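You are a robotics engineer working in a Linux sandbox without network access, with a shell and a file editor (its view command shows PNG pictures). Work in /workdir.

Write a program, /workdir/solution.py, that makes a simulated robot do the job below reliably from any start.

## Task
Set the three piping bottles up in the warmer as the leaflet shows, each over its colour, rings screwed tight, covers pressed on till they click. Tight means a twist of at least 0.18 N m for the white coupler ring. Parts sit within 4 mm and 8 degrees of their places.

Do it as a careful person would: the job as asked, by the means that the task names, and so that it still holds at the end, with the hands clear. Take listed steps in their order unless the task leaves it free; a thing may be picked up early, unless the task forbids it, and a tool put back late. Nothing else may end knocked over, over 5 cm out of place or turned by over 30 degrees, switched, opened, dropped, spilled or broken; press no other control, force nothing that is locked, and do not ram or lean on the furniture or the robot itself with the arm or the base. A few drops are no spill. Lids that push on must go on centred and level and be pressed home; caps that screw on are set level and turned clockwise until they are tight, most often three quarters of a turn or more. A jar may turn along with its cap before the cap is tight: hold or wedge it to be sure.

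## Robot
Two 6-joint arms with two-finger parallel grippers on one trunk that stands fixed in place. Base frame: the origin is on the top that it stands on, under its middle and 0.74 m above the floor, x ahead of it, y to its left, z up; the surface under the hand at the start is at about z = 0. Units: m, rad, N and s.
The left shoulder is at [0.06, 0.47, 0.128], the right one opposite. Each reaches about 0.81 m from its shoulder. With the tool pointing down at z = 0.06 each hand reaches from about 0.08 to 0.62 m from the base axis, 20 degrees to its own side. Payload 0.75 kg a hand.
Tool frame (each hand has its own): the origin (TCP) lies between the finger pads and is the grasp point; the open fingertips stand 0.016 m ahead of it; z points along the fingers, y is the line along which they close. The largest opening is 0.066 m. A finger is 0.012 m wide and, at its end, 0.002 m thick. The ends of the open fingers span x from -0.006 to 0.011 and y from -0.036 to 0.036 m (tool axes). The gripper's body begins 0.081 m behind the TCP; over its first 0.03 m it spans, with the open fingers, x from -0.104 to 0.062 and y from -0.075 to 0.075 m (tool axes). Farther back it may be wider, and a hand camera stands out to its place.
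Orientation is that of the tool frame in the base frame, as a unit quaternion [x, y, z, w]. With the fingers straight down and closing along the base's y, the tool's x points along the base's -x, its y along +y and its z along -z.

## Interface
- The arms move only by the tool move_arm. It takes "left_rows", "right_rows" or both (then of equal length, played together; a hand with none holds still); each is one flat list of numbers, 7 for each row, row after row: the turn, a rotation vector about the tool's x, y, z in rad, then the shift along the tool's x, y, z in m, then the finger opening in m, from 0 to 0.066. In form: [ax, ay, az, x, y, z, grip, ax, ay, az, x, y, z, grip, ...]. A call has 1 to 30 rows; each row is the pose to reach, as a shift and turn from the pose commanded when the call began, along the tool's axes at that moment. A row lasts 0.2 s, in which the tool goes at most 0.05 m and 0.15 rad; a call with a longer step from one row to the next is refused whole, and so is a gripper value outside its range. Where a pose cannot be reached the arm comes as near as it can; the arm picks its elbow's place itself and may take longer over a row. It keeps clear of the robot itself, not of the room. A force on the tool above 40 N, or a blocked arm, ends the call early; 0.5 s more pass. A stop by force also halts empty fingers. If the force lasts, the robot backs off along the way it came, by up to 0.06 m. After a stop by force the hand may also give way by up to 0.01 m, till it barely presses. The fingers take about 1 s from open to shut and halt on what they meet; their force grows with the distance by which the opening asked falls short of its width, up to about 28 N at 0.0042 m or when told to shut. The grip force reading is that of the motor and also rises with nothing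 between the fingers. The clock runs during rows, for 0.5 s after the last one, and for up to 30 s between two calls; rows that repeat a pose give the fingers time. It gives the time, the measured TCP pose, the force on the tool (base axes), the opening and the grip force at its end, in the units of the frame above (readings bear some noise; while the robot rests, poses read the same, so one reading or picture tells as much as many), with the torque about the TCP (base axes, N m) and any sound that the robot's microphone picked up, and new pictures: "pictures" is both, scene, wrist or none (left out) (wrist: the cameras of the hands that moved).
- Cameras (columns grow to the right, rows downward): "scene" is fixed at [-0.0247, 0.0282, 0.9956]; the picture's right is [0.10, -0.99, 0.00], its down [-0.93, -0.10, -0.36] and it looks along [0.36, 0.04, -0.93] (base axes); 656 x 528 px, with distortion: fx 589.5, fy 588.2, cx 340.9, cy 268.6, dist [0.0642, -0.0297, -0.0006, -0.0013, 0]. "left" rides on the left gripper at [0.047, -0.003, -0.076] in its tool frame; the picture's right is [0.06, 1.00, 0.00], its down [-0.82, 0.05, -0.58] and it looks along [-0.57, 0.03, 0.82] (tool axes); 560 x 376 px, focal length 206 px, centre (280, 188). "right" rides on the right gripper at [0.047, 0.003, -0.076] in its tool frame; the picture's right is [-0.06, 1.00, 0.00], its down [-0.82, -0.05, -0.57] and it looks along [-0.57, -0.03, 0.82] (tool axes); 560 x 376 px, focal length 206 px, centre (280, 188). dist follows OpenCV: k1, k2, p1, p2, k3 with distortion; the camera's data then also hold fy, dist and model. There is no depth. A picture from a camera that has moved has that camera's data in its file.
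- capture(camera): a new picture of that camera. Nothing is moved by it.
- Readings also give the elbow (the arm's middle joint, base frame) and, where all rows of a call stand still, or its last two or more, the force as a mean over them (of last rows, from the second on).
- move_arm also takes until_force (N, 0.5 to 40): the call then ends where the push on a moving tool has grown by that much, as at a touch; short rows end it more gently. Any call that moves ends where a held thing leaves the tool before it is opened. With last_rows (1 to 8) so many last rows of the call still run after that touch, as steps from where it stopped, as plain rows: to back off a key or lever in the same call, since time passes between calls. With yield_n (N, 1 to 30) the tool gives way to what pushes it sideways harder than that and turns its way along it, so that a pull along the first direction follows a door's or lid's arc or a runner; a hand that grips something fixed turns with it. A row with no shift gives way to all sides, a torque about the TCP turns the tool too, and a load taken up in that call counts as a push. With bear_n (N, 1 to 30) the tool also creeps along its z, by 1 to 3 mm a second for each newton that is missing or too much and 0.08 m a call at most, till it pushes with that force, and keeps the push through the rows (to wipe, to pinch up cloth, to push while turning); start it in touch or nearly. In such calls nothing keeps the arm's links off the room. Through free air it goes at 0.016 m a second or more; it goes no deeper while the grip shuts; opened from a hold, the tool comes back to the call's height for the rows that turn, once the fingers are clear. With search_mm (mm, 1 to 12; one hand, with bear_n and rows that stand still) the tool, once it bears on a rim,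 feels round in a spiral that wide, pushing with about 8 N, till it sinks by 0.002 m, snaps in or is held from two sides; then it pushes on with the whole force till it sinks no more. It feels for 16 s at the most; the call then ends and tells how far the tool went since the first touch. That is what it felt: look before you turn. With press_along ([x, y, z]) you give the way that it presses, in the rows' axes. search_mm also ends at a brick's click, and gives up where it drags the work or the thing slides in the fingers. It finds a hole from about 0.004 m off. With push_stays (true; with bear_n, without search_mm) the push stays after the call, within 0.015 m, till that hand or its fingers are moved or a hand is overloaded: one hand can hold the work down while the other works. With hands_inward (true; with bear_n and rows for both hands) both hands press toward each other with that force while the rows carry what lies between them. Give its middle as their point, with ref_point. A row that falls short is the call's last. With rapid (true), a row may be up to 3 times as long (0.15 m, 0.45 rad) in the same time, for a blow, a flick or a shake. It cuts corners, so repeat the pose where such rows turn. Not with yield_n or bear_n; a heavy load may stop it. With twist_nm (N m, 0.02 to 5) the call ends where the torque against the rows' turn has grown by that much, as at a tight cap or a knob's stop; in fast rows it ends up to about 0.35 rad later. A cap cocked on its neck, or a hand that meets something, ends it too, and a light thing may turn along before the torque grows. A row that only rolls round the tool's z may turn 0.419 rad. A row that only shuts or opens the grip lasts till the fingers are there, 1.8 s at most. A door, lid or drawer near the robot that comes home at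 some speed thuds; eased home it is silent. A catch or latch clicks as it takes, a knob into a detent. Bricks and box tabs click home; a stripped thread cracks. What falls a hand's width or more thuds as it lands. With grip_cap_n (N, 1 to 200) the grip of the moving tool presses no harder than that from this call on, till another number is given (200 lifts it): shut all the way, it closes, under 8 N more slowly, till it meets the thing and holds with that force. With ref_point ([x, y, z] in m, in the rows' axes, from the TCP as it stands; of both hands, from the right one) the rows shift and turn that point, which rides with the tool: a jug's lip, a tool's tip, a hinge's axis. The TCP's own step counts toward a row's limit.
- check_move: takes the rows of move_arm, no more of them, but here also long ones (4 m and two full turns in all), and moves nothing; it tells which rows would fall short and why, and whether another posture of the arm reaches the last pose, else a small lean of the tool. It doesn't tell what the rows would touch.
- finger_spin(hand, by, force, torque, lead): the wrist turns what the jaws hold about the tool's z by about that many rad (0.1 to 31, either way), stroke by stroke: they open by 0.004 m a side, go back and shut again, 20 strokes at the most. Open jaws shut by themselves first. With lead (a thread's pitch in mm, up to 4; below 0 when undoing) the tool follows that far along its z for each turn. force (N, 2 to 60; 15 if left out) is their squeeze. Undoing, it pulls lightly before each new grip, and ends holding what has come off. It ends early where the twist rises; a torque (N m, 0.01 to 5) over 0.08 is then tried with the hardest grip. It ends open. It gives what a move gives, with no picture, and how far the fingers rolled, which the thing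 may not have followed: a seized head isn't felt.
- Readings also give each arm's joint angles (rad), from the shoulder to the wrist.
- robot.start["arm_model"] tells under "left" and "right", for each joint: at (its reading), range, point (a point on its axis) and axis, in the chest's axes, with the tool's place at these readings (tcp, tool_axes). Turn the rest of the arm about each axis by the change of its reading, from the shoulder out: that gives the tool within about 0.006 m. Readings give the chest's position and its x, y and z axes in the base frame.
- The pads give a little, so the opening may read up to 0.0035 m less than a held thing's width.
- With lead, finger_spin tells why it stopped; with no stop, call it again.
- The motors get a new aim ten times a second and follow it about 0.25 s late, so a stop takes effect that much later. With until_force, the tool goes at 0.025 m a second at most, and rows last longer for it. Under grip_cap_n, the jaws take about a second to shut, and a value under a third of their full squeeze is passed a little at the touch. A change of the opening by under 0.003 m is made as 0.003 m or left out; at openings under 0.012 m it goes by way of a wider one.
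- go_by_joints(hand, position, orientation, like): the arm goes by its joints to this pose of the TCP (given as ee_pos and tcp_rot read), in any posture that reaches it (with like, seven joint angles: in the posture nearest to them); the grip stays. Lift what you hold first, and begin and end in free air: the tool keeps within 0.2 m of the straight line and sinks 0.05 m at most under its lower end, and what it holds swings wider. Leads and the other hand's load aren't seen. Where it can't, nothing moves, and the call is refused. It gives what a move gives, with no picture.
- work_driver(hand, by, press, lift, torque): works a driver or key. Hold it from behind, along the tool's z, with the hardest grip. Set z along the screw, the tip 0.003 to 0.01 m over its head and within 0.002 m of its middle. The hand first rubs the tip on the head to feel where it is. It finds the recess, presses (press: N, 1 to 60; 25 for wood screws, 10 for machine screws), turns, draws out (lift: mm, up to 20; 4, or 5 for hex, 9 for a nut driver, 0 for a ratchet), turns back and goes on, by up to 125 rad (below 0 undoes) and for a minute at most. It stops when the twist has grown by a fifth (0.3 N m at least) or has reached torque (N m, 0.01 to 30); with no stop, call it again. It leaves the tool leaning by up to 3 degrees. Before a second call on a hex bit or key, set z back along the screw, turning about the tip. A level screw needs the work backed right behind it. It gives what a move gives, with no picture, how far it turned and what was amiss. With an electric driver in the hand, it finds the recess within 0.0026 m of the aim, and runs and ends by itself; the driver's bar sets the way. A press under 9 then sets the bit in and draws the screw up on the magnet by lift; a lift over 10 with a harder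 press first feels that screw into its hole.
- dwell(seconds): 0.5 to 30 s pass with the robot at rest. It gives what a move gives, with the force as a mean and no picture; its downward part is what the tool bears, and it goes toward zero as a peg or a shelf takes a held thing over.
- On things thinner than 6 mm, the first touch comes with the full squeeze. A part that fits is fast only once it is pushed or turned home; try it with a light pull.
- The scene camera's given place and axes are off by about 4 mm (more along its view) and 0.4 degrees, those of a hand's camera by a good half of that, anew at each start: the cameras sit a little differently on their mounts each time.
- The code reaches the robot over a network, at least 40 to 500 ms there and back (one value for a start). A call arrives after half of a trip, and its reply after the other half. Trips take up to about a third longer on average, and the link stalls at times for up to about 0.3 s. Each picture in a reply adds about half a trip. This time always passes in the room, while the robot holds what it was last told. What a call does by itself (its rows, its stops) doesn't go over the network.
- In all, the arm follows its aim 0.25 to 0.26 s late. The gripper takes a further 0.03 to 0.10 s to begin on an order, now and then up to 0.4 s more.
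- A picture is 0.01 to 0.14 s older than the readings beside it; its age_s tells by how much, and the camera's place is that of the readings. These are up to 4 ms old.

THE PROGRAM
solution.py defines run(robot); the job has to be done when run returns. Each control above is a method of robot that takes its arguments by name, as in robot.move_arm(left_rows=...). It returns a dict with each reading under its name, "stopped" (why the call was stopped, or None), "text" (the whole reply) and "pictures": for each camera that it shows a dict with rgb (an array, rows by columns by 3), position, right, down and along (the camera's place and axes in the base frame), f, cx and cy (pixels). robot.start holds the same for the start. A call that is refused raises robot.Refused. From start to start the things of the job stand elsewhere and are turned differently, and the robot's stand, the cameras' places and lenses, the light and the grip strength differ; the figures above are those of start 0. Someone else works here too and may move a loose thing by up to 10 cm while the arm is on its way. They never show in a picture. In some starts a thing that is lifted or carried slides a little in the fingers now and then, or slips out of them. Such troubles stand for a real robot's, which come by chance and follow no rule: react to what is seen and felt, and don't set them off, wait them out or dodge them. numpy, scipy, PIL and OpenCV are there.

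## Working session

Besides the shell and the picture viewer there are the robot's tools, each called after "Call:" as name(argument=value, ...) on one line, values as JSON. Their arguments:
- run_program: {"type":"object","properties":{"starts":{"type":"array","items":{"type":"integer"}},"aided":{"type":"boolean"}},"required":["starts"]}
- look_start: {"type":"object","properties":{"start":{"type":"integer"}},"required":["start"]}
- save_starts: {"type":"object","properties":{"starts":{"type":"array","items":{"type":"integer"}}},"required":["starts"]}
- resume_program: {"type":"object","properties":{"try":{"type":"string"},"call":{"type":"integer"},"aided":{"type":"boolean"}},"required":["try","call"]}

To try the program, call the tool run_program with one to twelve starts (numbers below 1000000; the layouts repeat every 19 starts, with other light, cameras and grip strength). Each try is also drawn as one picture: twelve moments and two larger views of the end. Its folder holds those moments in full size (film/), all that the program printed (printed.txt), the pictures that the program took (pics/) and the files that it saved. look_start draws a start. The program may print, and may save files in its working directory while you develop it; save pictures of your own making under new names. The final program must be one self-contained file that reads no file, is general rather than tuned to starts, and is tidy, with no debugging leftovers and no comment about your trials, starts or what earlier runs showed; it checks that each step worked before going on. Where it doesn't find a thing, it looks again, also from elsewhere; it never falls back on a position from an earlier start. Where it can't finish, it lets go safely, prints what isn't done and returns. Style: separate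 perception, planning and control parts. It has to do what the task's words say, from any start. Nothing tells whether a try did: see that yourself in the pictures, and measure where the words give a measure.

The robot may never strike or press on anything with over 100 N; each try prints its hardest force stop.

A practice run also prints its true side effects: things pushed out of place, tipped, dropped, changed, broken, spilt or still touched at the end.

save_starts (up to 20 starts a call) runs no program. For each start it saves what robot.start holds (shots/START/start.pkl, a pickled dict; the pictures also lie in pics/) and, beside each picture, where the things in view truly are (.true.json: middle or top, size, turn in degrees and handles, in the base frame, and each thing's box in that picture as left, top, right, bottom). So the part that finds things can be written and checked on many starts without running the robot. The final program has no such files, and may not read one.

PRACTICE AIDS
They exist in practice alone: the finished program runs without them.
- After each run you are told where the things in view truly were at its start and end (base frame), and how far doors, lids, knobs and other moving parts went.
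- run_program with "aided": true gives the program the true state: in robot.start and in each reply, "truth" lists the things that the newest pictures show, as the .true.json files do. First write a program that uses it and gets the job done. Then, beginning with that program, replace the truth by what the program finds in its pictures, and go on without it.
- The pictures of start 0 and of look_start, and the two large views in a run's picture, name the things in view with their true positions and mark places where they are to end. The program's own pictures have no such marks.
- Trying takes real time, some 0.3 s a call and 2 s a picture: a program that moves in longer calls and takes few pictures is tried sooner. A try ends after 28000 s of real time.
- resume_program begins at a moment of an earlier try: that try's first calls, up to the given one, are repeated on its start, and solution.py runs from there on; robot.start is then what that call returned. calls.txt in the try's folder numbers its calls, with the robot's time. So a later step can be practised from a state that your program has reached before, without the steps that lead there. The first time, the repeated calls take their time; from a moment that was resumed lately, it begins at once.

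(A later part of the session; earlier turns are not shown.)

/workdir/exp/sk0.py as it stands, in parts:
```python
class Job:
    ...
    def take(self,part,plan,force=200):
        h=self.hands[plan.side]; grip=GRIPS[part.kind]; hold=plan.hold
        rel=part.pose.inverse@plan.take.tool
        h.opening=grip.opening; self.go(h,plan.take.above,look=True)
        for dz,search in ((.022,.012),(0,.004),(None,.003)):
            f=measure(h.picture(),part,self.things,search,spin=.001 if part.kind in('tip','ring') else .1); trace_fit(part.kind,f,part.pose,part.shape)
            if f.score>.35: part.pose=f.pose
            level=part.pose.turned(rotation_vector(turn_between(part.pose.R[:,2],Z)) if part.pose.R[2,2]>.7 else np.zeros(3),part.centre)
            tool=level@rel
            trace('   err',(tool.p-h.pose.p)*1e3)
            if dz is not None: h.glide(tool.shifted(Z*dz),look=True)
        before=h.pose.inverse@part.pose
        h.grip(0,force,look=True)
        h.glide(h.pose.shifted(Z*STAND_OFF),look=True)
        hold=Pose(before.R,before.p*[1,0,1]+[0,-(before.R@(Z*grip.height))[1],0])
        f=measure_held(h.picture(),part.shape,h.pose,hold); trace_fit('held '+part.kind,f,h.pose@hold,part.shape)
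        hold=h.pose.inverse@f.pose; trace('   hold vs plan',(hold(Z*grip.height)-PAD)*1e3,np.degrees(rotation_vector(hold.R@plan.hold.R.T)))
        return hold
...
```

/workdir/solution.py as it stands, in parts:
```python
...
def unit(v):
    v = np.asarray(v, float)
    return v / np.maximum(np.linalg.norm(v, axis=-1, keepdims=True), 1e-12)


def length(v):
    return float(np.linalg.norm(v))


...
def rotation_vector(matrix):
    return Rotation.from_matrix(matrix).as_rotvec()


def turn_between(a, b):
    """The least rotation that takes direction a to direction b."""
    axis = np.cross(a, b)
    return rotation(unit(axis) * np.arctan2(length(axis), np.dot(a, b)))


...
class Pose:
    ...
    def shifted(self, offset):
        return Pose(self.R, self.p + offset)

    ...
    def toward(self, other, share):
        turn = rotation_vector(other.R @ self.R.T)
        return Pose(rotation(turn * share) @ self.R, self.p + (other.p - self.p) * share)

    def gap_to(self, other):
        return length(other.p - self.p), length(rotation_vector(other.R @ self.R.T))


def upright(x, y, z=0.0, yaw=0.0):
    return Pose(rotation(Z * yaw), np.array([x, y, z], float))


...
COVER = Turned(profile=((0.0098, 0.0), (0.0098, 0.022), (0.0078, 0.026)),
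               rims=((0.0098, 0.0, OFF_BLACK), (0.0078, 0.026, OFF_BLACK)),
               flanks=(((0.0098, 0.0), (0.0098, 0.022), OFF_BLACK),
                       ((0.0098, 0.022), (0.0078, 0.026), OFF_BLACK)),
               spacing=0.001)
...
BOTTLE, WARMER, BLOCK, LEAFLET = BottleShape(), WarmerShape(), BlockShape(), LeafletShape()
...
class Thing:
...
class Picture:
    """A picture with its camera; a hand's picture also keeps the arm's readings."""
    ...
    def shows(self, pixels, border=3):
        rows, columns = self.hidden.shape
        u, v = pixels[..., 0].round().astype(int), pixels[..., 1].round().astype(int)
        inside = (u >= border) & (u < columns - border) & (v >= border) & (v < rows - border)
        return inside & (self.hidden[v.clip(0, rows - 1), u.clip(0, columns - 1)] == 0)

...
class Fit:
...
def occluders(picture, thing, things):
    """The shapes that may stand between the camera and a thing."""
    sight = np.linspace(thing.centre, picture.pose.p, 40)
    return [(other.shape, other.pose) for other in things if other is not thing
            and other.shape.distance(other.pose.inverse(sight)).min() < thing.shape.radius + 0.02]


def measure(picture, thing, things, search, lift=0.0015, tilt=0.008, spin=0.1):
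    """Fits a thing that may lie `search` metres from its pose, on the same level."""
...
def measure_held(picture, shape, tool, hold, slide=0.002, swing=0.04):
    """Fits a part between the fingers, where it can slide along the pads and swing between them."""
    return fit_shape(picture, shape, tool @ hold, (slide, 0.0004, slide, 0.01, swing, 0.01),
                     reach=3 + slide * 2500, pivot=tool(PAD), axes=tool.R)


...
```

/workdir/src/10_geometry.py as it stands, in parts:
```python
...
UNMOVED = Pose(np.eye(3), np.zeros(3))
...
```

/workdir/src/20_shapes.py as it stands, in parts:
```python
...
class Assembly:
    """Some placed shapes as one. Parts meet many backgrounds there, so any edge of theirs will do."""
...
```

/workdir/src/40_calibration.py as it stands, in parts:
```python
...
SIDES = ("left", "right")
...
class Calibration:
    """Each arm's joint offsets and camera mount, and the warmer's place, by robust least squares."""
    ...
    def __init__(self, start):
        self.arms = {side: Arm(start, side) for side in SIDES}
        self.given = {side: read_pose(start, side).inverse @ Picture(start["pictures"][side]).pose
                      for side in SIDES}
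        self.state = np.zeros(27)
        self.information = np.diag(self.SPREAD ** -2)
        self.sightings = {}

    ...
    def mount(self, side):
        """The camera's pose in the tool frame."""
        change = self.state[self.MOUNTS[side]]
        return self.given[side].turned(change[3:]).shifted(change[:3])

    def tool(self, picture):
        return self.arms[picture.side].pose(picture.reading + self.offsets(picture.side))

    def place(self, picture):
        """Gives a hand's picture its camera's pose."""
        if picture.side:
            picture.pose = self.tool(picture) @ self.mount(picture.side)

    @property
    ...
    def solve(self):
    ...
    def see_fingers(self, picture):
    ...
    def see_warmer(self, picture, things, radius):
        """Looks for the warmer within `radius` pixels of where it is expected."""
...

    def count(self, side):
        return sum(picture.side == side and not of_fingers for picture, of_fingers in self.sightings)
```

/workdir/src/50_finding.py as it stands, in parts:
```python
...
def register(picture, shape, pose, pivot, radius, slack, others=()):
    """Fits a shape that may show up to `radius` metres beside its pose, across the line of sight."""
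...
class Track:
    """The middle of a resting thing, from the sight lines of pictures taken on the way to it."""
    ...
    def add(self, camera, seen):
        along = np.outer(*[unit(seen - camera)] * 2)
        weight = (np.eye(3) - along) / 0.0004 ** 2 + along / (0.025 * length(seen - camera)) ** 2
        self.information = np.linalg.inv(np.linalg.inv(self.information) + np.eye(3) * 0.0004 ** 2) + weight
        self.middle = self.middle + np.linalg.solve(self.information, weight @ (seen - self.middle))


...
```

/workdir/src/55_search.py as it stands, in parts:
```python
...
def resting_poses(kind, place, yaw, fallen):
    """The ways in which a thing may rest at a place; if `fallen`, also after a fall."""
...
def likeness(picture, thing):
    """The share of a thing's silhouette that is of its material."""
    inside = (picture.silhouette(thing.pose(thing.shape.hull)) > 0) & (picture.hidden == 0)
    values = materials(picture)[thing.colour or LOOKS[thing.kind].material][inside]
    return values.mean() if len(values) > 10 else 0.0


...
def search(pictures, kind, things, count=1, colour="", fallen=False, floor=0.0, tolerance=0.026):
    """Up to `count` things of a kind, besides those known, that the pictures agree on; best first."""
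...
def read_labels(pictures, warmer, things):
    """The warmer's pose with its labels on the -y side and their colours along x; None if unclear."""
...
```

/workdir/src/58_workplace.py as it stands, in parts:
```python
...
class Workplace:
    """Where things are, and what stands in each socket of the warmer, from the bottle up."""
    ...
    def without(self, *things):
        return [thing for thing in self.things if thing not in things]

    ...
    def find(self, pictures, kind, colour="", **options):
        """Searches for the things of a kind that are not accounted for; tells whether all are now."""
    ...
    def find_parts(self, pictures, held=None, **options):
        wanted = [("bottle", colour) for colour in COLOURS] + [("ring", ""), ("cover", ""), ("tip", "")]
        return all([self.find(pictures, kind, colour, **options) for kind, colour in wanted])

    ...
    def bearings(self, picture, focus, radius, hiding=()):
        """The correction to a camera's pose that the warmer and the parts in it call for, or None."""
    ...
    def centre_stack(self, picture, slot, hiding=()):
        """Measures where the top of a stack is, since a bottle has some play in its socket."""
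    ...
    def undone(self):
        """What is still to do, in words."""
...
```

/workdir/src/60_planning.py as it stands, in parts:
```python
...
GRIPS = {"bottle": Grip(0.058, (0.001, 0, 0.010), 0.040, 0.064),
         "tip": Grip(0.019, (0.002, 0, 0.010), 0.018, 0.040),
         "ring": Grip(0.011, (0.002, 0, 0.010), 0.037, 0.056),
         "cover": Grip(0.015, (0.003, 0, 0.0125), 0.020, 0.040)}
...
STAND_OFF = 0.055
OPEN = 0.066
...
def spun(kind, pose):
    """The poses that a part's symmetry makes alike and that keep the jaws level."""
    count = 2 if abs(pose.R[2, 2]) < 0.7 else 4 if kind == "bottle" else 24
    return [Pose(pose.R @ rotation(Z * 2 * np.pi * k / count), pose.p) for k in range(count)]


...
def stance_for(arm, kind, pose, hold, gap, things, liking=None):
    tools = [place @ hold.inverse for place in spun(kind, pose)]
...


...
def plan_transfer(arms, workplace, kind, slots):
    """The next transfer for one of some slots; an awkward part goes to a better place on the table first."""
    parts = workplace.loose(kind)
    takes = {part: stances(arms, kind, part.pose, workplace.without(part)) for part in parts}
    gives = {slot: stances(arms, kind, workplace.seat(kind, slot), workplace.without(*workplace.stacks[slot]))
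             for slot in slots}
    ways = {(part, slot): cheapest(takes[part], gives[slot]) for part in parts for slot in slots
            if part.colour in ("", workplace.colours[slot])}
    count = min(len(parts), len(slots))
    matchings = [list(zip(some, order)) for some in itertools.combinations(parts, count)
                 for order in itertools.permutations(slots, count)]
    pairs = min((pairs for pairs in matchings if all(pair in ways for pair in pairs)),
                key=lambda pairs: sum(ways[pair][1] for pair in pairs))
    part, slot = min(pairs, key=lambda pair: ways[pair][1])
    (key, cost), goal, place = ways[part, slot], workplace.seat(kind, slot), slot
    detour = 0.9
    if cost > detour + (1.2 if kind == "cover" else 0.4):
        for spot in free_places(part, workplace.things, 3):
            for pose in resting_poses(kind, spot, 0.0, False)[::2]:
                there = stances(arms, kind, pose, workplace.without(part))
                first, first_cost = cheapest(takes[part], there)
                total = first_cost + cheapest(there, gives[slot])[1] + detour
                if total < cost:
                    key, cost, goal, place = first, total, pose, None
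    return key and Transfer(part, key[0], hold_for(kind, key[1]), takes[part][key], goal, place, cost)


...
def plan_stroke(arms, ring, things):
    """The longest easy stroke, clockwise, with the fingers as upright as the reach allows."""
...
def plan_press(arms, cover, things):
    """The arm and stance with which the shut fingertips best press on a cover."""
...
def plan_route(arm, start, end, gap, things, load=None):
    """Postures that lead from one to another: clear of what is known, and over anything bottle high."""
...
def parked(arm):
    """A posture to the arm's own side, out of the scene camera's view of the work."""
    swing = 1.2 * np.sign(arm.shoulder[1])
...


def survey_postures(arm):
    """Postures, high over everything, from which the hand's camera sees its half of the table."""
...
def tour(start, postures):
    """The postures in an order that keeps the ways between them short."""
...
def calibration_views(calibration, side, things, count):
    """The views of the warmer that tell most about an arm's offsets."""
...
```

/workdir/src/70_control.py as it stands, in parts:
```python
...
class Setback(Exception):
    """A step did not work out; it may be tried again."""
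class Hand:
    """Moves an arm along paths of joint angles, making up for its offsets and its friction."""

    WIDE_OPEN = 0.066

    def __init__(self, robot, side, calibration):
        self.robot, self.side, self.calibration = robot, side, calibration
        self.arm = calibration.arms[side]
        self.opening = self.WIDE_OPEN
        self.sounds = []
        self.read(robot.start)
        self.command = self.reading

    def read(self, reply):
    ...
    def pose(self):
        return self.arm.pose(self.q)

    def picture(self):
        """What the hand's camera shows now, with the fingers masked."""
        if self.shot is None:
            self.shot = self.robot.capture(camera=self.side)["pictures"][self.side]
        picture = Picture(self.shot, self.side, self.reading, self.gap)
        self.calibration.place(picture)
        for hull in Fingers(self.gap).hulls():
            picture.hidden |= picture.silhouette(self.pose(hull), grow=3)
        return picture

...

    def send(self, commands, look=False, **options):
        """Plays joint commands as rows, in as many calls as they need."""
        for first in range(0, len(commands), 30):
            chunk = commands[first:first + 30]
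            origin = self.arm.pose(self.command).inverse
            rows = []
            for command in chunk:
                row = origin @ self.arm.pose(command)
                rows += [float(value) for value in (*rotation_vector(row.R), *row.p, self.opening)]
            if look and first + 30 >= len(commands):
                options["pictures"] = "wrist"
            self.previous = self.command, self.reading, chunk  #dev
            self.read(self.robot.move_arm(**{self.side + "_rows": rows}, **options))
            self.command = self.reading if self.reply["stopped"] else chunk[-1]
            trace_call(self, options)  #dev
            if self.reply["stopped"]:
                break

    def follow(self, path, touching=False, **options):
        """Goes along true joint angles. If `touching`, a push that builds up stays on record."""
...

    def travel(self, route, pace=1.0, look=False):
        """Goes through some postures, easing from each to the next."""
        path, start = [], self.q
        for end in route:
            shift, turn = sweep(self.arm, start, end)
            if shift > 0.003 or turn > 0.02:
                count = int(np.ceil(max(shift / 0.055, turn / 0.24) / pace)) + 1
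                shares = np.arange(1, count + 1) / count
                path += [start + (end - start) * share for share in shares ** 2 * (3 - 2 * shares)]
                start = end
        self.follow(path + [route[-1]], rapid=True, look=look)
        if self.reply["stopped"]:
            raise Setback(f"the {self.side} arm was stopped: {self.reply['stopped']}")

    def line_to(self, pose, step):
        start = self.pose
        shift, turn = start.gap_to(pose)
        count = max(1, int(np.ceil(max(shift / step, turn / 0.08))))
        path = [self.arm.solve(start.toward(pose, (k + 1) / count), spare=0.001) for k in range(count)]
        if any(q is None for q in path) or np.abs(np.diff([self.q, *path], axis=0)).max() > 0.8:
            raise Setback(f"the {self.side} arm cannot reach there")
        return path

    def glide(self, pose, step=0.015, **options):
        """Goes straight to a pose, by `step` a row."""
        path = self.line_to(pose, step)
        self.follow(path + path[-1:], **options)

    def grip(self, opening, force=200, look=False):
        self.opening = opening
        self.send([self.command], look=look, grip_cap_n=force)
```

```bash
cd /workdir; python3 - <<'E'
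s=open('src/70_control.py').read()
s=s.replace('''    WIDE_OPEN = 0.066

''','')
s=s.replace('''        self.opening = self.WIDE_OPEN
        self.sounds = []
''','''        self.opening, self.sounds = OPEN, []
        self.bias = UNMOVED
        self.part = self.hold = None
''')
s=s.replace('''        return self.arm.pose(self.q)

''','''        """The tool's pose, with the correction that the camera gave at this place."""
        return self.bias @ self.arm.pose(self.q)

    @property
    def load(self):
        """The shape and pose of what is held, as a list of one or none."""
        return [(self.part.shape, self.pose @ self.hold)] if self.part else []

''',1)
s=s.replace('''        self.calibration.place(picture)
        for hull''','''        picture.pose = self.pose @ self.calibration.mount(self.side)
        for hull''')
s=s.replace('''            self.shot = self.robot.capture(camera=self.side)["pictures"][self.side]
''','''            self.shot = self.robot.capture(camera=self.side)["pictures"][self.side]
            record(shot=pack({self.side: self.shot}))  #dev
''')
s=s.replace('''    def send(self, commands, look=False, **options):''','''    def send(self, commands, look=None, **options):''')
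s=s.replace('''options["pictures"] = "wrist"''','''options["pictures"] = look''')
s=s.replace('''pace=1.0, look=False):''','''pace=1.0, look=None):''')
s=s.replace('''        path, start = [], self.q
''','''        path, start, self.bias = [], self.q, UNMOVED
''')
s=s.replace('''        if self.reply["stopped"]:
            raise Setback(f"the {self.side} arm was stopped: {self.reply['stopped']}")

''','''        self.check()

    def check(self):
        if self.reply["stopped"]:
            raise Setback(f"the {self.side} arm was stopped: {self.reply['stopped']}")

    def through(self, poses):
        """The joint path through some tool poses."""
        path = [self.arm.solve(self.bias.inverse @ pose, spare=0.001) for pose in poses]
        if any(q is None for q in path) or np.abs(np.diff([self.q, *path], axis=0)).max() > 0.8:
            raise Setback(f"the {self.side} arm cannot reach there")
        return path

''')
a=s.index('    def line_to')
s=s[:a]+'''    def glide(self, pose, step=0.015, **options):
        """Goes straight to a pose, by `step` a row."""
        start = self.pose
        shift, turn = start.gap_to(pose)
        count = max(1, int(np.ceil(max(shift / step, turn / 0.08))))
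        path = self.through([start.toward(pose, (k + 1) / count) for k in range(count)])
        self.follow(path + path[-1:], **options)
        self.check()

    def rise(self, height, look=None):
        """Lifts the tool straight up, or as far up as it can go."""
        for share in (1.0, 0.75, 0.5, 0.25):
            target = self.pose.shifted(Z * height * share)
            if self.arm.solve(self.bias.inverse @ target, spare=0.002) is not None:
                return self.glide(target, look=look)

    def grip(self, opening, force=200, look=None):
        self.opening = opening
        self.send([self.command], look=look, grip_cap_n=force)
'''
open('src/70_control.py','w').write(s)
s=open('src/60_planning.py').read()
s=s.replace("for pose in resting_poses(kind, spot, 0.0, False)[::2]:","for pose in resting_poses(kind, spot, 0.0, kind == \"cover\")[::2]:")
open('src/60_planning.py','w').write(s)
s=open('src/40_calibration.py').read()
s=s.replace('''        self.state = np.zeros(27)
''','''        self.scene = Picture(start["pictures"]["scene"]).pose
        self.state = np.zeros(27)
''')
s=s.replace('''        """Gives a hand's picture its camera's pose."""
        if picture.side:
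            picture.pose = self.tool(picture) @ self.mount(picture.side)
''','''        """Gives a picture its camera's pose."""
        picture.pose = self.tool(picture) @ self.mount(picture.side) if picture.side else self.scene
        return picture
''')
s=s.replace('''    def count(self, side):''','''    def align_scene(self, picture, things):
        """Shifts the scene camera so that it sees the warmer where the hands do."""
        warmer = Thing("warmer", WARMER, self.warmer)
        fit = measure(picture, warmer, things, 0.03)
        if fit.score > 0.6:
            self.scene = self.scene.shifted(warmer.centre - fit.pose(WARMER.centre))

    def count(self, side):''')
open('src/40_calibration.py','w').write(s)
E
cat > src/80_skills.py <<'E'


# ----------------------------------------------------------------------------
# Control: taking, setting down, screwing and pressing
# ----------------------------------------------------------------------------
# Heights over its seat at which a part is lined up on its way down, and how closely at the last.
APPROACHES = {"bottle": ((0.038,), 0.0009), "tip": ((0.025, 0.010), 0.0006),
              "ring": ((0.045, 0.013), 0.0007), "cover": ((0.028,), 0.0012)}
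TIGHT_TWIST, SCREW_GRIP, PRESS_LIMIT = 0.32, 22, 32.0


def levelled(pose, about):
    """A pose with its axis made plumb or level, whichever is nearer."""
    axis = pose.R[:, 2]
    aim = Z * np.sign(axis[2]) if abs(axis[2]) > 0.7 else unit(axis * (1, 1, 0))
    return pose.turned(rotation_vector(turn_between(axis, aim)), about)


def nearest_alike(kind, goal, pose):
    """The pose, among those that a part's symmetry makes alike to `goal`, that is nearest to `pose`."""
    if kind == "bottle":
        return min(spun(kind, goal), key=lambda option: option.gap_to(pose)[1])
    return Pose(turn_between(pose.R[:, 2], goal.R[:, 2]) @ pose.R, goal.p)


class Skills:
    """What the hands can do, each step guided and checked by their cameras."""

    def __init__(self, robot):
        self.robot = robot
        self.calibration = Calibration(robot.start)
        self.arms = self.calibration.arms
        self.hands = {side: Hand(robot, side, self.calibration) for side in SIDES}
        self.workplace = Workplace(self.arms)

    def drive(self, hand, q, look=None):
        load = hand.hold(hand.part.shape.hull) if hand.part else None
        gap = hand.gap if hand.part else max(hand.gap, hand.opening)
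        route = plan_route(hand.arm, hand.q, q, gap, self.workplace.without(hand.part), load)
        if route is None:
            raise Setback(f"the {hand.side} arm has no free way")
        hand.travel(route, pace=0.8 if hand.part else 1.0, look=look)

    def park(self, hand):
        if np.abs(hand.q - parked(hand.arm)).max() > 0.1:
            self.drive(hand, parked(hand.arm))

    def go(self, hand, q, look=None):
        """Brings a hand to a posture, with the other arm out of its way."""
        self.park(next(other for other in self.hands.values() if other is not hand))
        self.drive(hand, q, look)

    def scene_picture(self, reply=None):
        reply = reply or self.robot.capture(camera="scene")
        trace_scene(reply)  #dev
        return self.calibration.place(Picture(reply["pictures"]["scene"]))

    def take_bearings(self, hand, slot, radius=0.004):
        """Corrects the hand's pose, and the place of a stack, by what the hand's camera shows."""
        focus = self.workplace.seat(STEPS[min(len(self.workplace.stacks[slot]), 3)], slot).p
        for width in (radius, 0.025):
            change = self.workplace.bearings(hand.picture(), focus, width, hand.load)
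            if change:
                break
        else:
            raise Setback("the warmer is not to be seen where it was")
        hand.bias = change @ hand.bias
        if self.workplace.stacks[slot]:
            self.workplace.centre_stack(hand.picture(), slot, hand.load)

    def recognise(self, hand, part):
        """Finds a part again from over it; which way round a cover lies is settled here."""
        picture, others = hand.picture(), self.workplace.without(part)
        fallen = (abs(part.pose.R[2, 2]) < 0.7) != (part.kind == "cover")
        found = search([picture], part.kind, others, 2, part.colour, fallen)
        found = [thing for thing in found if length(thing.centre - part.centre) < 0.13]
        if not found:
            self.workplace.things.remove(part)
            raise Setback(f"the {part.name} is not where it was")
        thing = min(found, key=lambda thing: length(thing.centre - part.centre))
        trace_fit("recognised " + part.name, Fit(thing.pose, thing.debug[3], 0), part.pose, part.centre)  #dev
        part.pose = thing.pose
        if part.kind == "cover":
            twins = [thing.pose, thing.pose.turned(unit(np.cross(thing.pose.R[:, 2], X + Y / 3 if fallen else Z)) * 0 + (X if fallen else Z) * np.pi, thing.centre)]
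            fits = [register(picture, COVER, pose, thing.centre, 0.001, (0.001, 0.001, 0.001, 0.01, 0.01, 0.1)) for pose in twins]
            trace("   ends", [round(f.score, 2) for f in fits])  #dev
            part.pose = max(fits, key=lambda fit: fit.score).pose

    def close_in(self, hand, part, grasp):
        """Brings the open fingers around a part, measuring its place on the way."""
        track = Track(part.centre)
        spin = 0.001 if part.kind != "bottle" and abs(part.pose.R[2, 2]) > 0.7 else 0.08
        heights = [0.024, 0.0, 0.0, 0.0]
        while True:
            picture = hand.picture()
            fit = register(picture, part.shape, part.pose, part.centre, 0.003, [0.003] * 3 + [0.008, 0.008, spin],
                           occluders(picture, part, self.workplace.things))
            trace_fit(part.name, fit, part.pose, part.centre)  #dev
            seen = Thing(part.kind, part.shape, fit.pose, part.colour)
            if fit.score < 0.3 or likeness(picture, seen) < 0.25:
                raise Setback(f"the {part.name} was lost from sight")
            track.add(picture.pose.p, seen.centre)
            part.pose = levelled(fit.pose, seen.centre).shifted(track.middle - seen.centre)
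            miss = (part.pose @ grasp).p - hand.pose.p
            trace("   miss", miss * 1e3)  #dev
            if len(heights) < 3 and length(miss) < 0.0015 + 0.001 * (2 - len(heights)):
                return
            if not heights:
                raise Setback(f"the fingers did not get around the {part.name}")
            hand.glide((part.pose @ grasp).shifted(Z * heights.pop(0)), look="wrist")

    def take(self, plan):
        """Takes a part and lifts it; False if it lies otherwise than the plan took it to."""
        hand, part, grip = self.hands[plan.side], plan.part, GRIPS[plan.part.kind]
        hand.opening = grip.opening
        self.go(hand, plan.take.above, look="both")
        self.recognise(hand, part)
        place = nearest_alike(part.kind, levelled(part.pose, part.centre), plan.take.tool @ plan.hold)
        place = min(spun(part.kind, place), key=lambda pose: pose.gap_to(plan.take.tool @ plan.hold)[1]) \
            if abs(place.R[2, 2]) > 0.7 else min(spun(part.kind, levelled(part.pose, part.centre)), key=lambda pose: pose.gap_to(plan.take.tool @ plan.hold)[1])
        shift, turn = plan.take.tool.gap_to(place @ plan.hold.inverse)
        if shift > 0.02 or turn > 0.25:
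            return False
        part.pose = place
        self.close_in(hand, part, plan.hold.inverse)
        hold = hand.pose.inverse @ part.pose
        hand.grip(0.0)
        if abs(hand.gap - grip.width) > 0.007:
            raise Setback(f"the fingers did not take the {part.name}")
        hand.part, hand.hold = part, hold.shifted(-Y * hold(Z * grip.height)[1])
        hand.rise(STAND_OFF, look="wrist")
        self.check_hold(hand, part.shape)
        trace("   hold vs plan", (hand.hold(Z * grip.height) - grip.pad) * 1e3, np.degrees(rotation_vector(hand.hold.R @ plan.hold.R.T)))  #dev
        return True

    def check_hold(self, hand, shape=None):
        """Measures how the part sits between the fingers, where it may have slid."""
        part, grip = hand.part, GRIPS[hand.part.kind]
        if hand.gap < grip.width - 0.007:
            raise Setback(f"the {part.name} has slipped out")
        picture, plain = hand.picture(), Assembly([(part.shape, UNMOVED)], UNMOVED)
        near, far = (measure_held(picture, shape or plain, hand.pose, hand.hold, grip.pad, slide, swing)
                     for slide, swing in ((0.002, 0.04) if shape else (0.0006, 0.015), (0.004, 0.12)))
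        trace_fit("held near", near, hand.pose @ hand.hold, hand.pose(grip.pad))  #dev
        if far.score > near.score + 0.04: trace_fit("held far", far, hand.pose @ hand.hold, hand.pose(grip.pad))  #dev
        fit = far if far.score > near.score + 0.08 else near
        if fit.score > 0.35:
            hand.hold = hand.pose.inverse @ fit.pose

    def carry(self, hand, goal, beneath=()):
        """Brings the held part over a goal."""
        part, things = hand.part, self.workplace.without(hand.part, *beneath)
        stance = stance_for(hand.arm, part.kind, goal, hand.hold, GRIPS[part.kind].opening, things)
        if stance is None:
            raise Setback(f"the {part.name} cannot be set down as it is held")
        self.go(hand, stance.above, look="both")

    def line_up(self, hand, slot, height, tolerance):
        """Brings the held part to a height over its seat, and centres it there."""
        kind = hand.part.kind
        for attempt in range(7):
            held = hand.pose @ hand.hold
            goal = nearest_alike(kind, self.workplace.seat(kind, slot), held).shifted(Z * height)
            miss = goal.p - held.p
            trace("   line up", height, miss * 1e3, np.degrees(rotation_vector(goal.R @ held.R.T)))  #dev
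            if length(miss[:2]) < tolerance * (1 + attempt / 6) and abs(miss[2]) < 0.003 and goal.gap_to(held)[1] < 0.02:
                return
            hand.glide(goal @ hand.hold.inverse, look="wrist")
            self.take_bearings(hand, slot)
            self.check_hold(hand)

    def insert(self, hand, slot):
        """Lowers the held part onto its seat; where it meets a rim it is lifted and lined up anew."""
        kind, (heights, tolerance) = hand.part.kind, APPROACHES[hand.part.kind]
        self.take_bearings(hand, slot, 0.012)
        self.check_hold(hand)
        for height in heights[:-1]:
            self.line_up(hand, slot, height, 0.003)
        for _ in range(4):
            self.line_up(hand, slot, heights[-1], tolerance)
            held = hand.pose @ hand.hold
            goal = nearest_alike(kind, self.workplace.seat(kind, slot), held)
            hand.glide((goal @ hand.hold.inverse).shifted(-Z * 0.0015), step=0.005 if kind == "bottle" else 0.003,
                       look="wrist", touching=True)
            self.take_bearings(hand, slot)
            self.check_hold(hand)
            short = (hand.pose @ hand.hold).p[2] - SEATS[kind]
            trace("   short of the seat by", round(short * 1e3, 1))  #dev
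            if short < 0.003:
                return
            hand.rise(heights[-1] - short + 0.002, look="wrist")
            self.take_bearings(hand, slot)
            self.check_hold(hand)
        raise Setback(f"the {hand.part.name} does not go into its place")

    def release(self, hand):
        part = hand.part
        part.pose = levelled(hand.pose @ hand.hold, (hand.pose @ hand.hold)(Z * part.shape.height / 2))
        hand.part = None
        hand.grip(GRIPS[part.kind].opening - 0.004)
        hand.rise(STAND_OFF, look="wrist")

    def inspect(self, hand, part, slot, height):
        """Whether a part stands in a slot, upright and at that height."""
        self.take_bearings(hand, slot)
        picture, seat = hand.picture(), self.workplace.seat(part.kind, slot)
        seat = nearest_alike(part.kind, seat.shifted(Z * (height - seat.p[2])), part.pose)
        others = [(thing.shape, thing.pose) for thing in [self.workplace.warmer, *self.workplace.seated] if thing is not part]
        fit = register(picture, Assembly([(part.shape, UNMOVED)], UNMOVED), seat, seat(Z * part.shape.height / 2), 0.004,
                       (0.0015, 0.0015, 0.003, 0.04, 0.04, 0.03), others)
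        trace_fit("seated " + part.name, fit, seat, seat(Z * part.shape.height / 2))  #dev
        shift, tilt = fit.pose.p - seat.p, np.arccos(min(1, fit.pose.R[2, 2]))
        part.pose = seat
        return fit.score > 0.35 and length(shift) < 0.004 and tilt < 0.12

    def put_in(self, hand, slot):
        part, stack = hand.part, self.workplace.stacks[slot]
        self.carry(hand, self.workplace.seat(part.kind, slot), stack)
        self.insert(hand, slot)
        self.release(hand)
        if not self.inspect(hand, part, slot, SEATS[part.kind]):
            trace("   NOT SEATED?")  #dev
        part.fast = part.kind in ("bottle", "tip")
        stack.append(part)

    def put_on_table(self, hand, goal):
        part = hand.part
        self.carry(hand, goal)
        self.check_hold(hand, part.shape)
        goal = min(spun(part.kind, goal), key=lambda pose: pose.gap_to(hand.pose @ hand.hold)[1])
        hand.glide((goal @ hand.hold.inverse).shifted(Z * 0.01))
        hand.glide((goal @ hand.hold.inverse).shifted(-Z * 0.002), step=0.003, touching=True)
        self.release(hand)
        part.pose = goal

    def turn_about(self, hand, start, axis, angles, lead=True, **options):
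        """Takes the hand from a pose clockwise about an upright axis, sinking with the thread."""
        poses = [start.turned(-Z * angle, axis).shifted(-Z * THREAD_PITCH * lead * angle / (2 * np.pi))
                 for angle in angles]
        hand.follow(hand.through(poses), **options)

    def holds_tight(self, hand, ring):
        """Turns on in small steps and tells whether the twist builds up."""
        start = hand.pose
        for angle in np.arange(0.04, 0.4, 0.04):
            self.turn_about(hand, start, ring.pose.p, [angle, angle], touching=True)
            hand.check()
            if hand.torque[2] > TIGHT_TWIST:
                return True
        return False

    def screw(self, slot):
        """Turns a ring, stroke by stroke, till it is tight."""
        ring = self.workplace.stacks[slot][-1]
        stroke = plan_stroke(self.arms, ring, self.workplace.without(*self.workplace.stacks[slot]))
        if stroke is None:
            raise Setback("no hand can turn the ring")
        hand, opening = self.hands[stroke.side], GRIPS["ring"].opening
        hand.opening = opening
        above = next(q for q in (hand.arm.solve((ring.pose @ stroke.grasp).shifted(Z * height))
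                                 for height in (STAND_OFF, 0.04)) if q is not None)
        self.go(hand, above, look="both")
        self.take_bearings(hand, slot, 0.012)
        hand.glide((ring.pose @ stroke.grasp).shifted(Z * 0.02), look="wrist")
        for _ in range(int(20 / stroke.span) + 2):
            for _ in range(3):
                self.take_bearings(hand, slot)
                miss = (ring.pose @ stroke.grasp).p - hand.pose.p
                trace("   miss", miss * 1e3)  #dev
                if length(miss) < 0.0015:
                    break
                hand.glide(ring.pose @ stroke.grasp, look="wrist")
            hand.grip(0.0, SCREW_GRIP)
            if abs(hand.gap - GRIPS["ring"].width) > 0.004:
                raise Setback("the fingers did not take the ring")
            start = hand.pose
            self.turn_about(hand, start.shifted(-Z * 0.001), ring.pose.p,
                            np.linspace(0, stroke.span, int(stroke.span / 0.1) + 1)[1:], touching=True, twist_nm=0.25)
            resisted = hand.reply["stopped"] or hand.torque[2] > 0.25
            ring.fast = bool(resisted) and self.holds_tight(hand, ring)
            turned = -rotation_vector(hand.pose.R @ start.R.T)[2] % (2 * np.pi)
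            turned = turned if turned < 4 else 0.0
            height = RING_HOME if ring.fast else max(RING_HOME, ring.pose.p[2] - THREAD_PITCH * turned / (2 * np.pi))
            ring.pose = upright(*ring.pose.p[:2], height)
            hand.grip(opening)
            if ring.fast:
                break
            self.turn_about(hand, ring.pose @ stroke.grasp, ring.pose.p,
                            [*np.linspace(turned, 0, int(turned / 0.2) + 2)[1:], 0], lead=False, look="wrist", rapid=True)
            hand.check()
        hand.rise(STAND_OFF, look="wrist")
        self.inspect(hand, ring, slot, RING_HOME)

    def press(self, slot):
        """Presses a cover with the shut fingertips till it clicks."""
        cover = self.workplace.stacks[slot][-1]
        plan = plan_press(self.arms, cover, self.workplace.without(*self.workplace.stacks[slot]))
        if plan is None:
            raise Setback("no hand can press the cover")
        hand, stance = self.hands[plan[0]], plan[1]
        offset = stance.tool.p - cover.pose.p
        hand.opening = 0.0
        self.go(hand, stance.above, look="both")
        for height, radius in ((0.02, 0.012), (0.006, 0.004), (0.006, 0.004)):
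            self.take_bearings(hand, slot, radius)
            hand.glide(Pose(stance.tool.R, cover.pose.p + offset + Z * height), look="wrist")
        hand.sounds.clear()
        idle = hand.force[2]
        for depth in np.arange(0.002, 0.03, 0.002):
            hand.follow(hand.through([Pose(stance.tool.R, cover.pose.p + offset - Z * depth)] * 2), touching=True)
            if hand.sounds or hand.reply["stopped"] or hand.force[2] - idle > PRESS_LIMIT:
                break
        cover.fast = any("snap" in sound or "click" in sound for sound in hand.sounds)
        hand.rise(STAND_OFF, look="wrist")
        self.inspect(hand, cover, slot, SEATS["cover"])
E
cat > src/90_job.py <<'E'


# ----------------------------------------------------------------------------
# The job
# ----------------------------------------------------------------------------
class Job(Skills):
    """Surveys the table and then works through the leaflet's steps in their order."""

    def look_around(self):
        """Pictures of the whole table, from the scene camera and from both hands."""
        pictures = []
        for hand in self.hands.values():
            hand.opening = OPEN
            for q in survey_postures(hand.arm):
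                self.go(hand, q, look="wrist")
                pictures.append(hand.picture())
        self.park(hand)
        return [self.scene_picture()] + pictures

    def calibrate_cameras(self):
        for hand in self.hands.values():
            self.calibration.see_fingers(hand.picture())
            hand.grip(0.04, look="wrist")
            self.calibration.see_fingers(hand.picture())
        self.calibration.solve()

    def calibrate_arms(self, pictures):
        """Looks at the warmer from many sides; the pictures are added to those given."""
        calibration, workplace = self.calibration, self.workplace
        for hand in self.hands.values():
            for q in tour(hand.q, calibration_views(calibration, hand.side, workplace.things, 6)):
                self.go(hand, q, look="wrist")
                pictures.append(hand.picture())
                calibration.see_warmer(pictures[-1], workplace.of("bottle"), 25)
                calibration.solve()
        calibration.align_scene(pictures[0], workplace.of("bottle"))

    def survey(self):
        calibration, workplace = self.calibration, self.workplace
        self.calibrate_cameras()
        pictures = self.look_around()
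        for kind in ("leaflet", "warmer"):
            if not workplace.find(pictures, kind, tolerance=0.05):
                raise Setback(f"the {kind} was not found")
        calibration.warmer = workplace.warmer.pose
        for picture in pictures[1:]:
            calibration.see_warmer(picture, [], 35)
        calibration.solve()
        pictures = [calibration.place(picture) for picture in pictures]
        for colour in COLOURS:
            workplace.find(pictures, "bottle", colour, tolerance=0.04)
        self.calibrate_arms(pictures)
        pictures = [calibration.place(picture) for picture in pictures]
        workplace.warmer.pose = calibration.warmer
        workplace.things = workplace.without(*workplace.of("leaflet", "bottle"))
        workplace.find(pictures, "leaflet", tolerance=0.05)
        workplace.find_parts(pictures)
        workplace.find(pictures, "block")
        workplace.warmer.pose, workplace.colours = read_labels(pictures, workplace.warmer, workplace.things)

    def bring(self, kind, slots):
        plan = plan_transfer(self.arms, self.workplace, kind, slots)
        if plan is None:
            raise Setback(f"no way was found to bring a {kind} to its place")
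        trace("PLAN", plan.part.name, plan.part.centre * 1e3, plan.side, "slot", plan.slot, "cost %.1f" % plan.cost, "lean %.0f" % np.degrees(np.arcsin(-plan.take.tool.R[2, 0])))  #dev
        if self.take(plan):
            hand = self.hands[plan.side]
            if plan.slot is None:
                self.put_on_table(hand, plan.goal)
            else:
                self.put_in(hand, plan.slot)

    def advance(self):
        """Does the next thing that is open; False if there is none."""
        stacks = self.workplace.stacks
        for slot, stack in enumerate(stacks):
            if stack and not stack[-1].fast:
                (self.screw if stack[-1].kind == "ring" else self.press)(slot)
                return True
        level = min(len(stack) for stack in stacks)
        if level < len(STEPS):
            self.bring(STEPS[level], [slot for slot, stack in enumerate(stacks) if len(stack) == level])
        return level < len(STEPS)


def run(robot):
    job = Job(robot)
    begin(job)  #dev
    try:
        job.survey()
        for _ in range(40):
            if not job.advance():
                break
        for hand in job.hands.values():
            job.park(hand)
    except Setback as setback:
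        print(setback)
        trace("SETBACK", setback)  #dev
    for line in job.workplace.undone():
        print("Not done:", line)
E
cat > exp/dev0.py <<'E'


import pickle, time, os, sys
np.set_printoptions(precision=1,suppress=True,linewidth=220)
OUT=open('log.txt','w'); PK=open('log.pkl','wb'); COUNT=[0]; TRUTH={}; JOB=[]
def trace(*a): print(*a,file=OUT,flush=True)
def pack(pics): return {k:{**v,'rgb':cv2.imencode('.png',np.asarray(v['rgb']),[16,1])[1]} for k,v in pics.items()}
def record(**e): pickle.dump(e,PK); PK.flush()
def begin(job): JOB.append(job); record(start={**job.robot.start,'pictures':pack(job.robot.start['pictures'])})
def state():
    W=JOB[0].workplace
    return dict(things=[(t.kind,t.colour,t.pose.R,t.pose.p,t.fast) for t in W.things],stacks=[[W.things.index(p) for p in s] for s in W.stacks],colours=W.colours,
        hands={s:(h.command,h.opening,h.part and h.part in W.things and W.things.index(h.part),h.hold and (h.hold.R,h.hold.p),(h.bias.R,h.bias.p)) for s,h in JOB[0].hands.items()},scene=JOB[0].calibration.scene.p)
def trace_call(h,options):
    r=h.reply; s=h.side; c=h.calibration
    f=sys._getframe(1); names=[]
    while f and f.f_code.co_name!='run': names.append(f.f_code.co_name); f=f.f_back
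    tag='<'.join([n for n in names if n not in('send','follow','travel','drive')][:3])
    record(n=COUNT[0],side=s,tag=tag,rep={**r,'pictures':pack({k:v for k,v in r['pictures'].items() if k==s})},q=h.q,command=h.command.copy(),raw=h.reading,state=c.state.copy(),mount=(c.mount(s).R,c.mount(s).p),options=dict(options),previous=getattr(h,'previous',None),job=state())
    extra={k:v for k,v in r.items() if not k.startswith(('left','right','chest')) and k not in('stopped','text','clock','pictures','truth')}
    tr=''
    if r.get('truth') and r['pictures']:
        t=min(r['truth'],key=lambda t:length(np.array(t['centre'])-h.pose.p))
        if length(np.array(t['centre'])-h.pose.p)<.09: tr='| %s %s y%s t%s'%(t['name'].split()[-1],(np.array(t['centre'])*1e3).round().astype(int),t['yaw'],t['tilt'])
    trace(COUNT[0],tag,s[0],'t=%.0f'%r['clock'],h.pose.p*1e3,'F',r[s+'_contact_force'],'Tz',r[s+'_ft_torque'][2],'gap',h.gap,(r['stopped'] or '')[:130],extra or '',tr); COUNT[0]+=1
def trace_scene(r): record(scene=pack({'scene':r['pictures']['scene']}),truth=r.get('truth'))
def trace_found(kind,found,missing):
    if missing: trace('   found',kind,'%d/%d'%(len(found),missing),*[(t.colour,(t.centre*1e3).round().astype(int).tolist(),round(float(t.debug[0]),1)) for t in found])
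def trace_fit(what,fit,expected,point):
    record(fit=(what,fit.pose.R,fit.pose.p,fit.score,expected.R,expected.p))
    trace('   fit',what,'%.2f n=%d'%(fit.score,fit.count),((fit.pose@expected.inverse)(point)-point)*1e3,np.degrees(rotation_vector(fit.pose.R@expected.R.T)))
E
cat > mk.sh <<'E'
#!/bin/bash
cd /workdir; cat src/*.py exp/dev0.py "$@" > solution.py; python3 -m py_compile solution.py
E
./mk.sh; nproc; free -g | head -2; df -h /workdir | tail -1
```

```text
2
               total        used        free      shared  buff/cache   available
Mem:               3           0           3           0           0           3
/dev/vda        252G  2.9G   79G   4% /
```

Call:
run_program(starts=[42,47], aided=true)

```text
start 42: the program ran to its end; ended at 322 s after 121 calls; force stops 0; side effects: none; picture: runs/017_start42/film.png
truly, at the start (base frame, m): melt warmer middle [0.252, 0.228, 0.023], turned 178.0 degrees; orange piping bottle middle [0.506, 0.353, 0.046], turned -11.0 degrees; steel piping tip middle [0.235, 0.065, 0.021], turned -152.0 degrees; green piping bottle middle [0.263, 0.369, 0.046], turned 117.0 degrees; steel piping tip middle [0.31, 0.081, 0.021], turned 82.0 degrees; purple piping bottle middle [0.27, -0.016, 0.046], turned 44.0 degrees; steel piping tip middle [0.229, -0.145, 0.021], turned -150.0 degrees; white coupler ring middle [0.469, 0.112, 0.008], turned -61.0 degrees; black tip cover middle [0.47, -0.176, 0.01], turned -7.0 degrees; white coupler ring middle [0.37, -0.026, 0.008], turned 117.0 degrees; black tip cover middle [0.163, -0.276, 0.01], turned 100.0 degrees; white coupler ring middle [0.089, -0.04, 0.008], turned 17.0 degrees; black tip cover middle [0.173, 0.018, 0.01], turned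 16.0 degrees; nozzle block middle [0.36, -0.16, 0.007], turned -90.0 degrees; leaflet middle [0.653, 0.177, 0.133], turned -90.0 degrees
truly, at the end (base frame, m): melt warmer middle [0.253, 0.228, 0.023], turned 178.0 degrees; orange piping bottle middle [0.328, 0.225, 0.06], turned 85.0 degrees; steel piping tip middle [0.327, 0.225, 0.12], turned -143.0 degrees; green piping bottle middle [0.252, 0.227, 0.06], turned 177.0 degrees; steel piping tip middle [0.252, 0.227, 0.12], turned 98.0 degrees; purple piping bottle middle [0.178, 0.23, 0.06], turned -2.0 degrees; steel piping tip middle [0.179, 0.231, 0.12], turned -136.0 degrees; white coupler ring middle [0.328, 0.225, 0.107], turned 168.0 degrees; black tip cover middle [0.47, -0.176, 0.01], turned -7.0 degrees; white coupler ring middle [0.37, -0.026, 0.008], turned 117.0 degrees; black tip cover middle [0.163, -0.276, 0.01], turned 100.0 degrees; white coupler ring middle [0.089, -0.04, 0.008], turned 17.0 degrees; black tip cover middle [0.173, 0.018, 0.01], turned 16.0 degrees; leaflet middle [0.653, 0.177, 0.133], turned -90.0 degrees; nozzle block middle [0.36, -0.16, 0.007], turned -90.0 degrees
the left arm cannot reach there
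Not done: the ring at the orange place is not fastened
Not done: the cover at the orange place is not set
Not done: the ring at the green place is not set
Not done: the cover at the green place is not set
Not done: the ring at the purple place is not set
Not done: the cover at the purple place is not set

start 47: the program ran to its end; ended at 111 s after 27 calls; force stops 0; side effects: none; picture: runs/017_start47/film.png
truly, at the start (base frame, m): melt warmer middle [0.225, 0.015, 0.023], turned 4.0 degrees; orange piping bottle middle [0.327, 0.478, 0.046], turned -23.0 degrees; steel piping tip middle [0.357, 0.16, 0.021], turned -148.0 degrees; green piping bottle middle [0.177, 0.197, 0.046], turned 79.0 degrees; steel piping tip middle [0.261, -0.296, 0.021], turned 109.0 degrees; purple piping bottle middle [0.167, 0.306, 0.046], turned -94.0 degrees; steel piping tip middle [0.347, -0.252, 0.021], turned -97.0 degrees; white coupler ring middle [0.242, 0.137, 0.008], turned 125.0 degrees; black tip cover middle [0.31, -0.145, 0.01], turned 24.0 degrees; white coupler ring middle [0.44, 0.017, 0.008], turned 91.0 degrees; black tip cover middle [0.235, -0.154, 0.01], turned -154.0 degrees; white coupler ring middle [0.183, -0.102, 0.008], turned 173.0 degrees; black tip cover middle [0.143, -0.156, 0.01], turned 3.0 degrees; nozzle block middle [0.41, -0.16, 0.007], turned -90.0 degrees; leaflet middle [0.593, -0.032, 0.133], turned -86.0 degrees
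truly, at the end (base frame, m): melt warmer middle [0.225, 0.015, 0.023], turned 4.0 degrees; orange piping bottle middle [0.327, 0.478, 0.046], turned -23.0 degrees; steel piping tip middle [0.357, 0.16, 0.021], turned -148.0 degrees; green piping bottle middle [0.177, 0.197, 0.046], turned 79.0 degrees; purple piping bottle middle [0.167, 0.306, 0.046], turned -94.0 degrees; white coupler ring middle [0.242, 0.137, 0.008], turned 125.0 degrees; black tip cover middle [0.31, -0.145, 0.01], turned 24.0 degrees; white coupler ring middle [0.44, 0.017, 0.008], turned 91.0 degrees; black tip cover middle [0.235, -0.154, 0.01], turned -154.0 degrees; white coupler ring middle [0.183, -0.102, 0.008], turned 173.0 degrees; black tip cover middle [0.143, -0.156, 0.01], turned 3.0 degrees; stoneware mixing bowl middle [0.68, 0.65, 0.063], turned -90.0 degrees
the orange bottle is not where it was
Not done: the bottle at the orange place is not set
Not done: the tip at the orange place is not set
Not done: the ring at the orange place is not set
Not done: the cover at the orange place is not set
Not done: the bottle at the green place is not set
Not done: the tip at the green place is not set
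Not done: the ring at the green place is not set
Not done: the cover at the green place is not set
Not done: the bottle at the purple place is not set
Not done: the tip at the purple place is not set
Not done: the ring at the purple place is not set
Not done: the cover at the purple place is not set
```

```bash
cd /workdir; grep -v "^[0-9]* go<look\|calibrate" runs/017_start47/log.txt | cut -c1-200; echo; sed -n '/PLAN/,$p' runs/017_start42/log.txt | cut -c1-170 | head -50
```

```text
2 park<go<look_around r t=7 [ 161.8 -734.8  270.5] F [1.2, -3.5, 2.1] Tz -0.01 gap 0.0401   
6 park<go<look_around l t=16 [160.1 732.9 273.3] F [1.3, 3.3, 2.7] Tz -0.02 gap 0.066   
10 park<look_around<survey r t=27 [ 161.4 -733.4  272.6] F [1.4, -4.8, 2.7] Tz 0.03 gap 0.066   
   found leaflet 1/1 ('', [607, -39, 131], 3.3)
   found warmer 1/1 ('', [223, 34, 23], 0.8)
   found bottle 1/1 ('orange', [329, 470, 47], 0.7)
   found bottle 1/1 ('green', [177, 200, 45], 1.0)
   found bottle 1/1 ('purple', [166, 308, 45], 1.3)
   found leaflet 1/1 ('', [594, -34, 133], 5.6)
   found bottle 1/1 ('orange', [325, 470, 47], 1.2)
   found bottle 1/1 ('green', [174, 197, 45], 4.4)
   found bottle 1/1 ('purple', [165, 305, 45], 3.4)
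   found ring 3/3 ('', [241, 137, 6], 5.8) ('', [183, -103, 5], 5.6) ('', [440, 16, 7], 4.8)
   found cover 3/3 ('', [310, -146, 8], 6.3) ('', [141, -158, 9], 6.0) ('', [235, -155, 8], 5.8)
   found tip 3/3 ('', [356, 159, 21], 3.4) ('', [258, -297, 21], 1.5) ('', [344, -253, 21], 1.5)
   found block 1/1 ('', [407, -161, 7], 2.5)
PLAN orange bottle [324.5 470.   46.7] left slot 0 cost 0.1 lean -0
24 park<go<take r t=108 [ 160.4 -732.2  270.7] F [-0.5, 0.4, -4.2] Tz 0.01 gap 0.066   
25 go<take<bring l t=111 [322.2 473.3 120.5] F [-0.4, 0.1, 2.2] Tz -0.02 gap 0.066   | bottle [327 478  46] y-23.0 t0
SETBACK the orange bottle is not where it was

PLAN purple bottle [264.8 -16.2  44.6] left slot 2 cost 0.1 lean 0
24 park<go<take r t=109 [ 160.5 -730.7  267. ] F [0.0, 0.4, -3.2] Tz 0.01 gap 0.0661   
25 go<take<bring l t=115 [262.  -11.9 100.1] F [1.1, -1.3, 2.4] Tz 0.01 gap 0.0661   | bottle [270 -16  46] y44.0 t0
   fit recognised purple bottle 0.47 n=0 [ 5.1 -1.5  2.4] [0.9 0.4 1.7]
   fit purple bottle 0.73 n=234 [-0.  0.  0.] [ 0.6  0.5 -0. ]
   miss [  8.6  -6.5 -31. ]
26 glide<close_in<take l t=117 [270.9 -16.8  93. ] F [0.1, -0.9, 2.2] Tz 0.0 gap 0.0661   | bottle [270 -16  46] y44.0 t0
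   fit purple bottle 0.68 n=233 [-0.4  0.6  0.1] [0.6 0.5 0.6]
   miss [ -0.6  -1.2 -23.8]
27 glide<close_in<take l t=118 [271.8 -18.8  68. ] F [0.7, -1.3, 1.6] Tz 0.03 gap 0.0661   | bottle [270 -16  46] y44.0 t0
   fit purple bottle 0.66 n=247 [ 0.1 -0.3  1.1] [ 0.7  0.4 -0.2]
   miss [-1.4  0.6  1.8]
28 glide<close_in<take l t=120 [269.7 -19.8  72.8] F [1.5, -3.7, -2.7] Tz -0.02 gap 0.0661   | bottle [270 -16  46] y44.0 t0
   fit purple bottle 0.67 n=248 [ 0.  -0.2  0.3] [0.6 0.4 0.4]
   miss [ 0.7  1.5 -2.9]
29 glide<close_in<take l t=121 [270.2 -16.9  68.8] F [-3.6, 6.5, -1.6] Tz -0.05 gap 0.0661   | bottle [270 -16  46] y44.0 t0
   fit purple bottle 0.65 n=245 [-0.5  0.2 -0.1] [ 0.7  0.4 -0.5]
   miss [-0.1 -1.4  1. ]
30 grip<take<bring l t=123 [270.4 -17.4  69.4] F [-1.7, 5.3, 0.6] Tz 0.02 gap 0.0391   
31 glide<rise<take l t=125 [270.9 -15.7 120.7] F [0.8, -0.5, -3.8] Tz 0.01 gap 0.0391   | bottle [271 -14  98] y45.0 t0
   fit held near 0.61 n=223 [ 0.   0.1 -0.2] [0.3 0.7 0.2]
   hold vs plan [-0.9  0.1 -0.9] [0.5 0.1 0.4]
32 go<carry<put_in l t=129 [175.3 231.1 139.1] F [0.1, -0.7, 0.5] Tz -0.05 gap 0.0391   | bottle [177 233 117] y-3.0 t2
   fit assembly 0.83 n=299 [ 0.  -1.8  1. ] [-1.4  0.3  0.1]
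   fit held near 0.61 n=225 [ 0.   0.1 -0.2] [ 0.5 -0.2  0. ]
   line up 0.038 [  0.2  -0.2 -18.8] [-0.8  1.1  0.4]
33 glide<line_up<insert l t=130 [175.6 230.  118.5] F [-0.6, -0.3, 0.8] Tz -0.03 gap 0.0391   | bottle [177 232  98] y-2.0 t2
   fit assembly 0.80 n=262 [ 0.   0.2 -0. ] [-0.7  0.1 -0.2]
   fit held near 0.65 n=223 [-0.1  0.1  0.1] [-0.   0.1  0.1]
   line up 0.038 [1.3 1.  0.8] [-0.9 -0.4 -0.4]
34 glide<line_up<insert l t=132 [176.4 230.1 119.2] F [2.0, -3.7, -0.2] Tz 0.03 gap 0.0391   | bottle [178 233  99] y-3.0 t3
   fit assembly 0.76 n=263 [ 0.7 -0.6  0.7] [-0.8 -0.  -0.1]
   fit held near 0.64 n=221 [-0.  0.  0.] [0.  0.  0.2]
   line up 0.038 [0.6 0.3 0.8] [-0.9  0.  -0.1]
35 glide<insert<put_in l t=135 [176.3 230.7  81. ] F [-2.1, 1.3, 11.1] Tz -0.02 gap 0.0391   | bottle [179 233  61] y-2.0 t4
   fit assembly 0.58 n=200 [-1.  -1.2  0.3] [-1.   0.4 -0. ]
   fit held near 0.62 n=227 [0.1 0.1 0.1] [ 0.5 -0.1  0.1]
   short of the seat by -0.4
36 grip<release<put_in l t=137 [177.  230.5  80.5] F [-0.4, 1.0, 0.5] Tz 0.04 gap 0.0604   
37 glide<rise<release l t=139 [178.9 230.3 135.3] F [-0.1, -1.2, -3.9] Tz -0.02 gap 0.0604   | bottle [178 230  60] y-2.0 t0
   fit assembly 0.61 n=315 [ 0.7  0.5 -1. ] [ 0.  -0.2  0.3]
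   fit seated purple bottle 0.56 n=219 [ 0.1 -1.7 -2.7] [ 1.9 -0.  -0.6]
PLAN green bottle [260.9 369.   44.9] left slot 1 cost 0.1 lean 0
38 go<take<bring l t=142 [257.4 368.8 121.6] F [0.4, -0.1, 2.8] Tz 0.02 gap 0.0642   | bottle [263 369  46] y117.0 t0
   fit recognised green bottle 0.40 n=0 [ 0.8 -2.  -0.4] [ 1.2  0.4 -2.8]
   fit green bottle 0.73 n=226 [ 0.  -0.  -0.2] [0.8 0.2 0.2]
   miss [  4.8  -2.7 -55.2]
39 glide<close_in<take l t=144 [262.9 365.9  90.7] F [0.3, -0.9, 2.4] Tz 0.03 gap 0.0642   | bottle [263 369  46] y117.0 t0
   fit green bottle 0.71 n=236 [0.3 0.3 0.9] [0.8 0.1 0.1]
   miss [ -0.5   0.3 -24. ]
```

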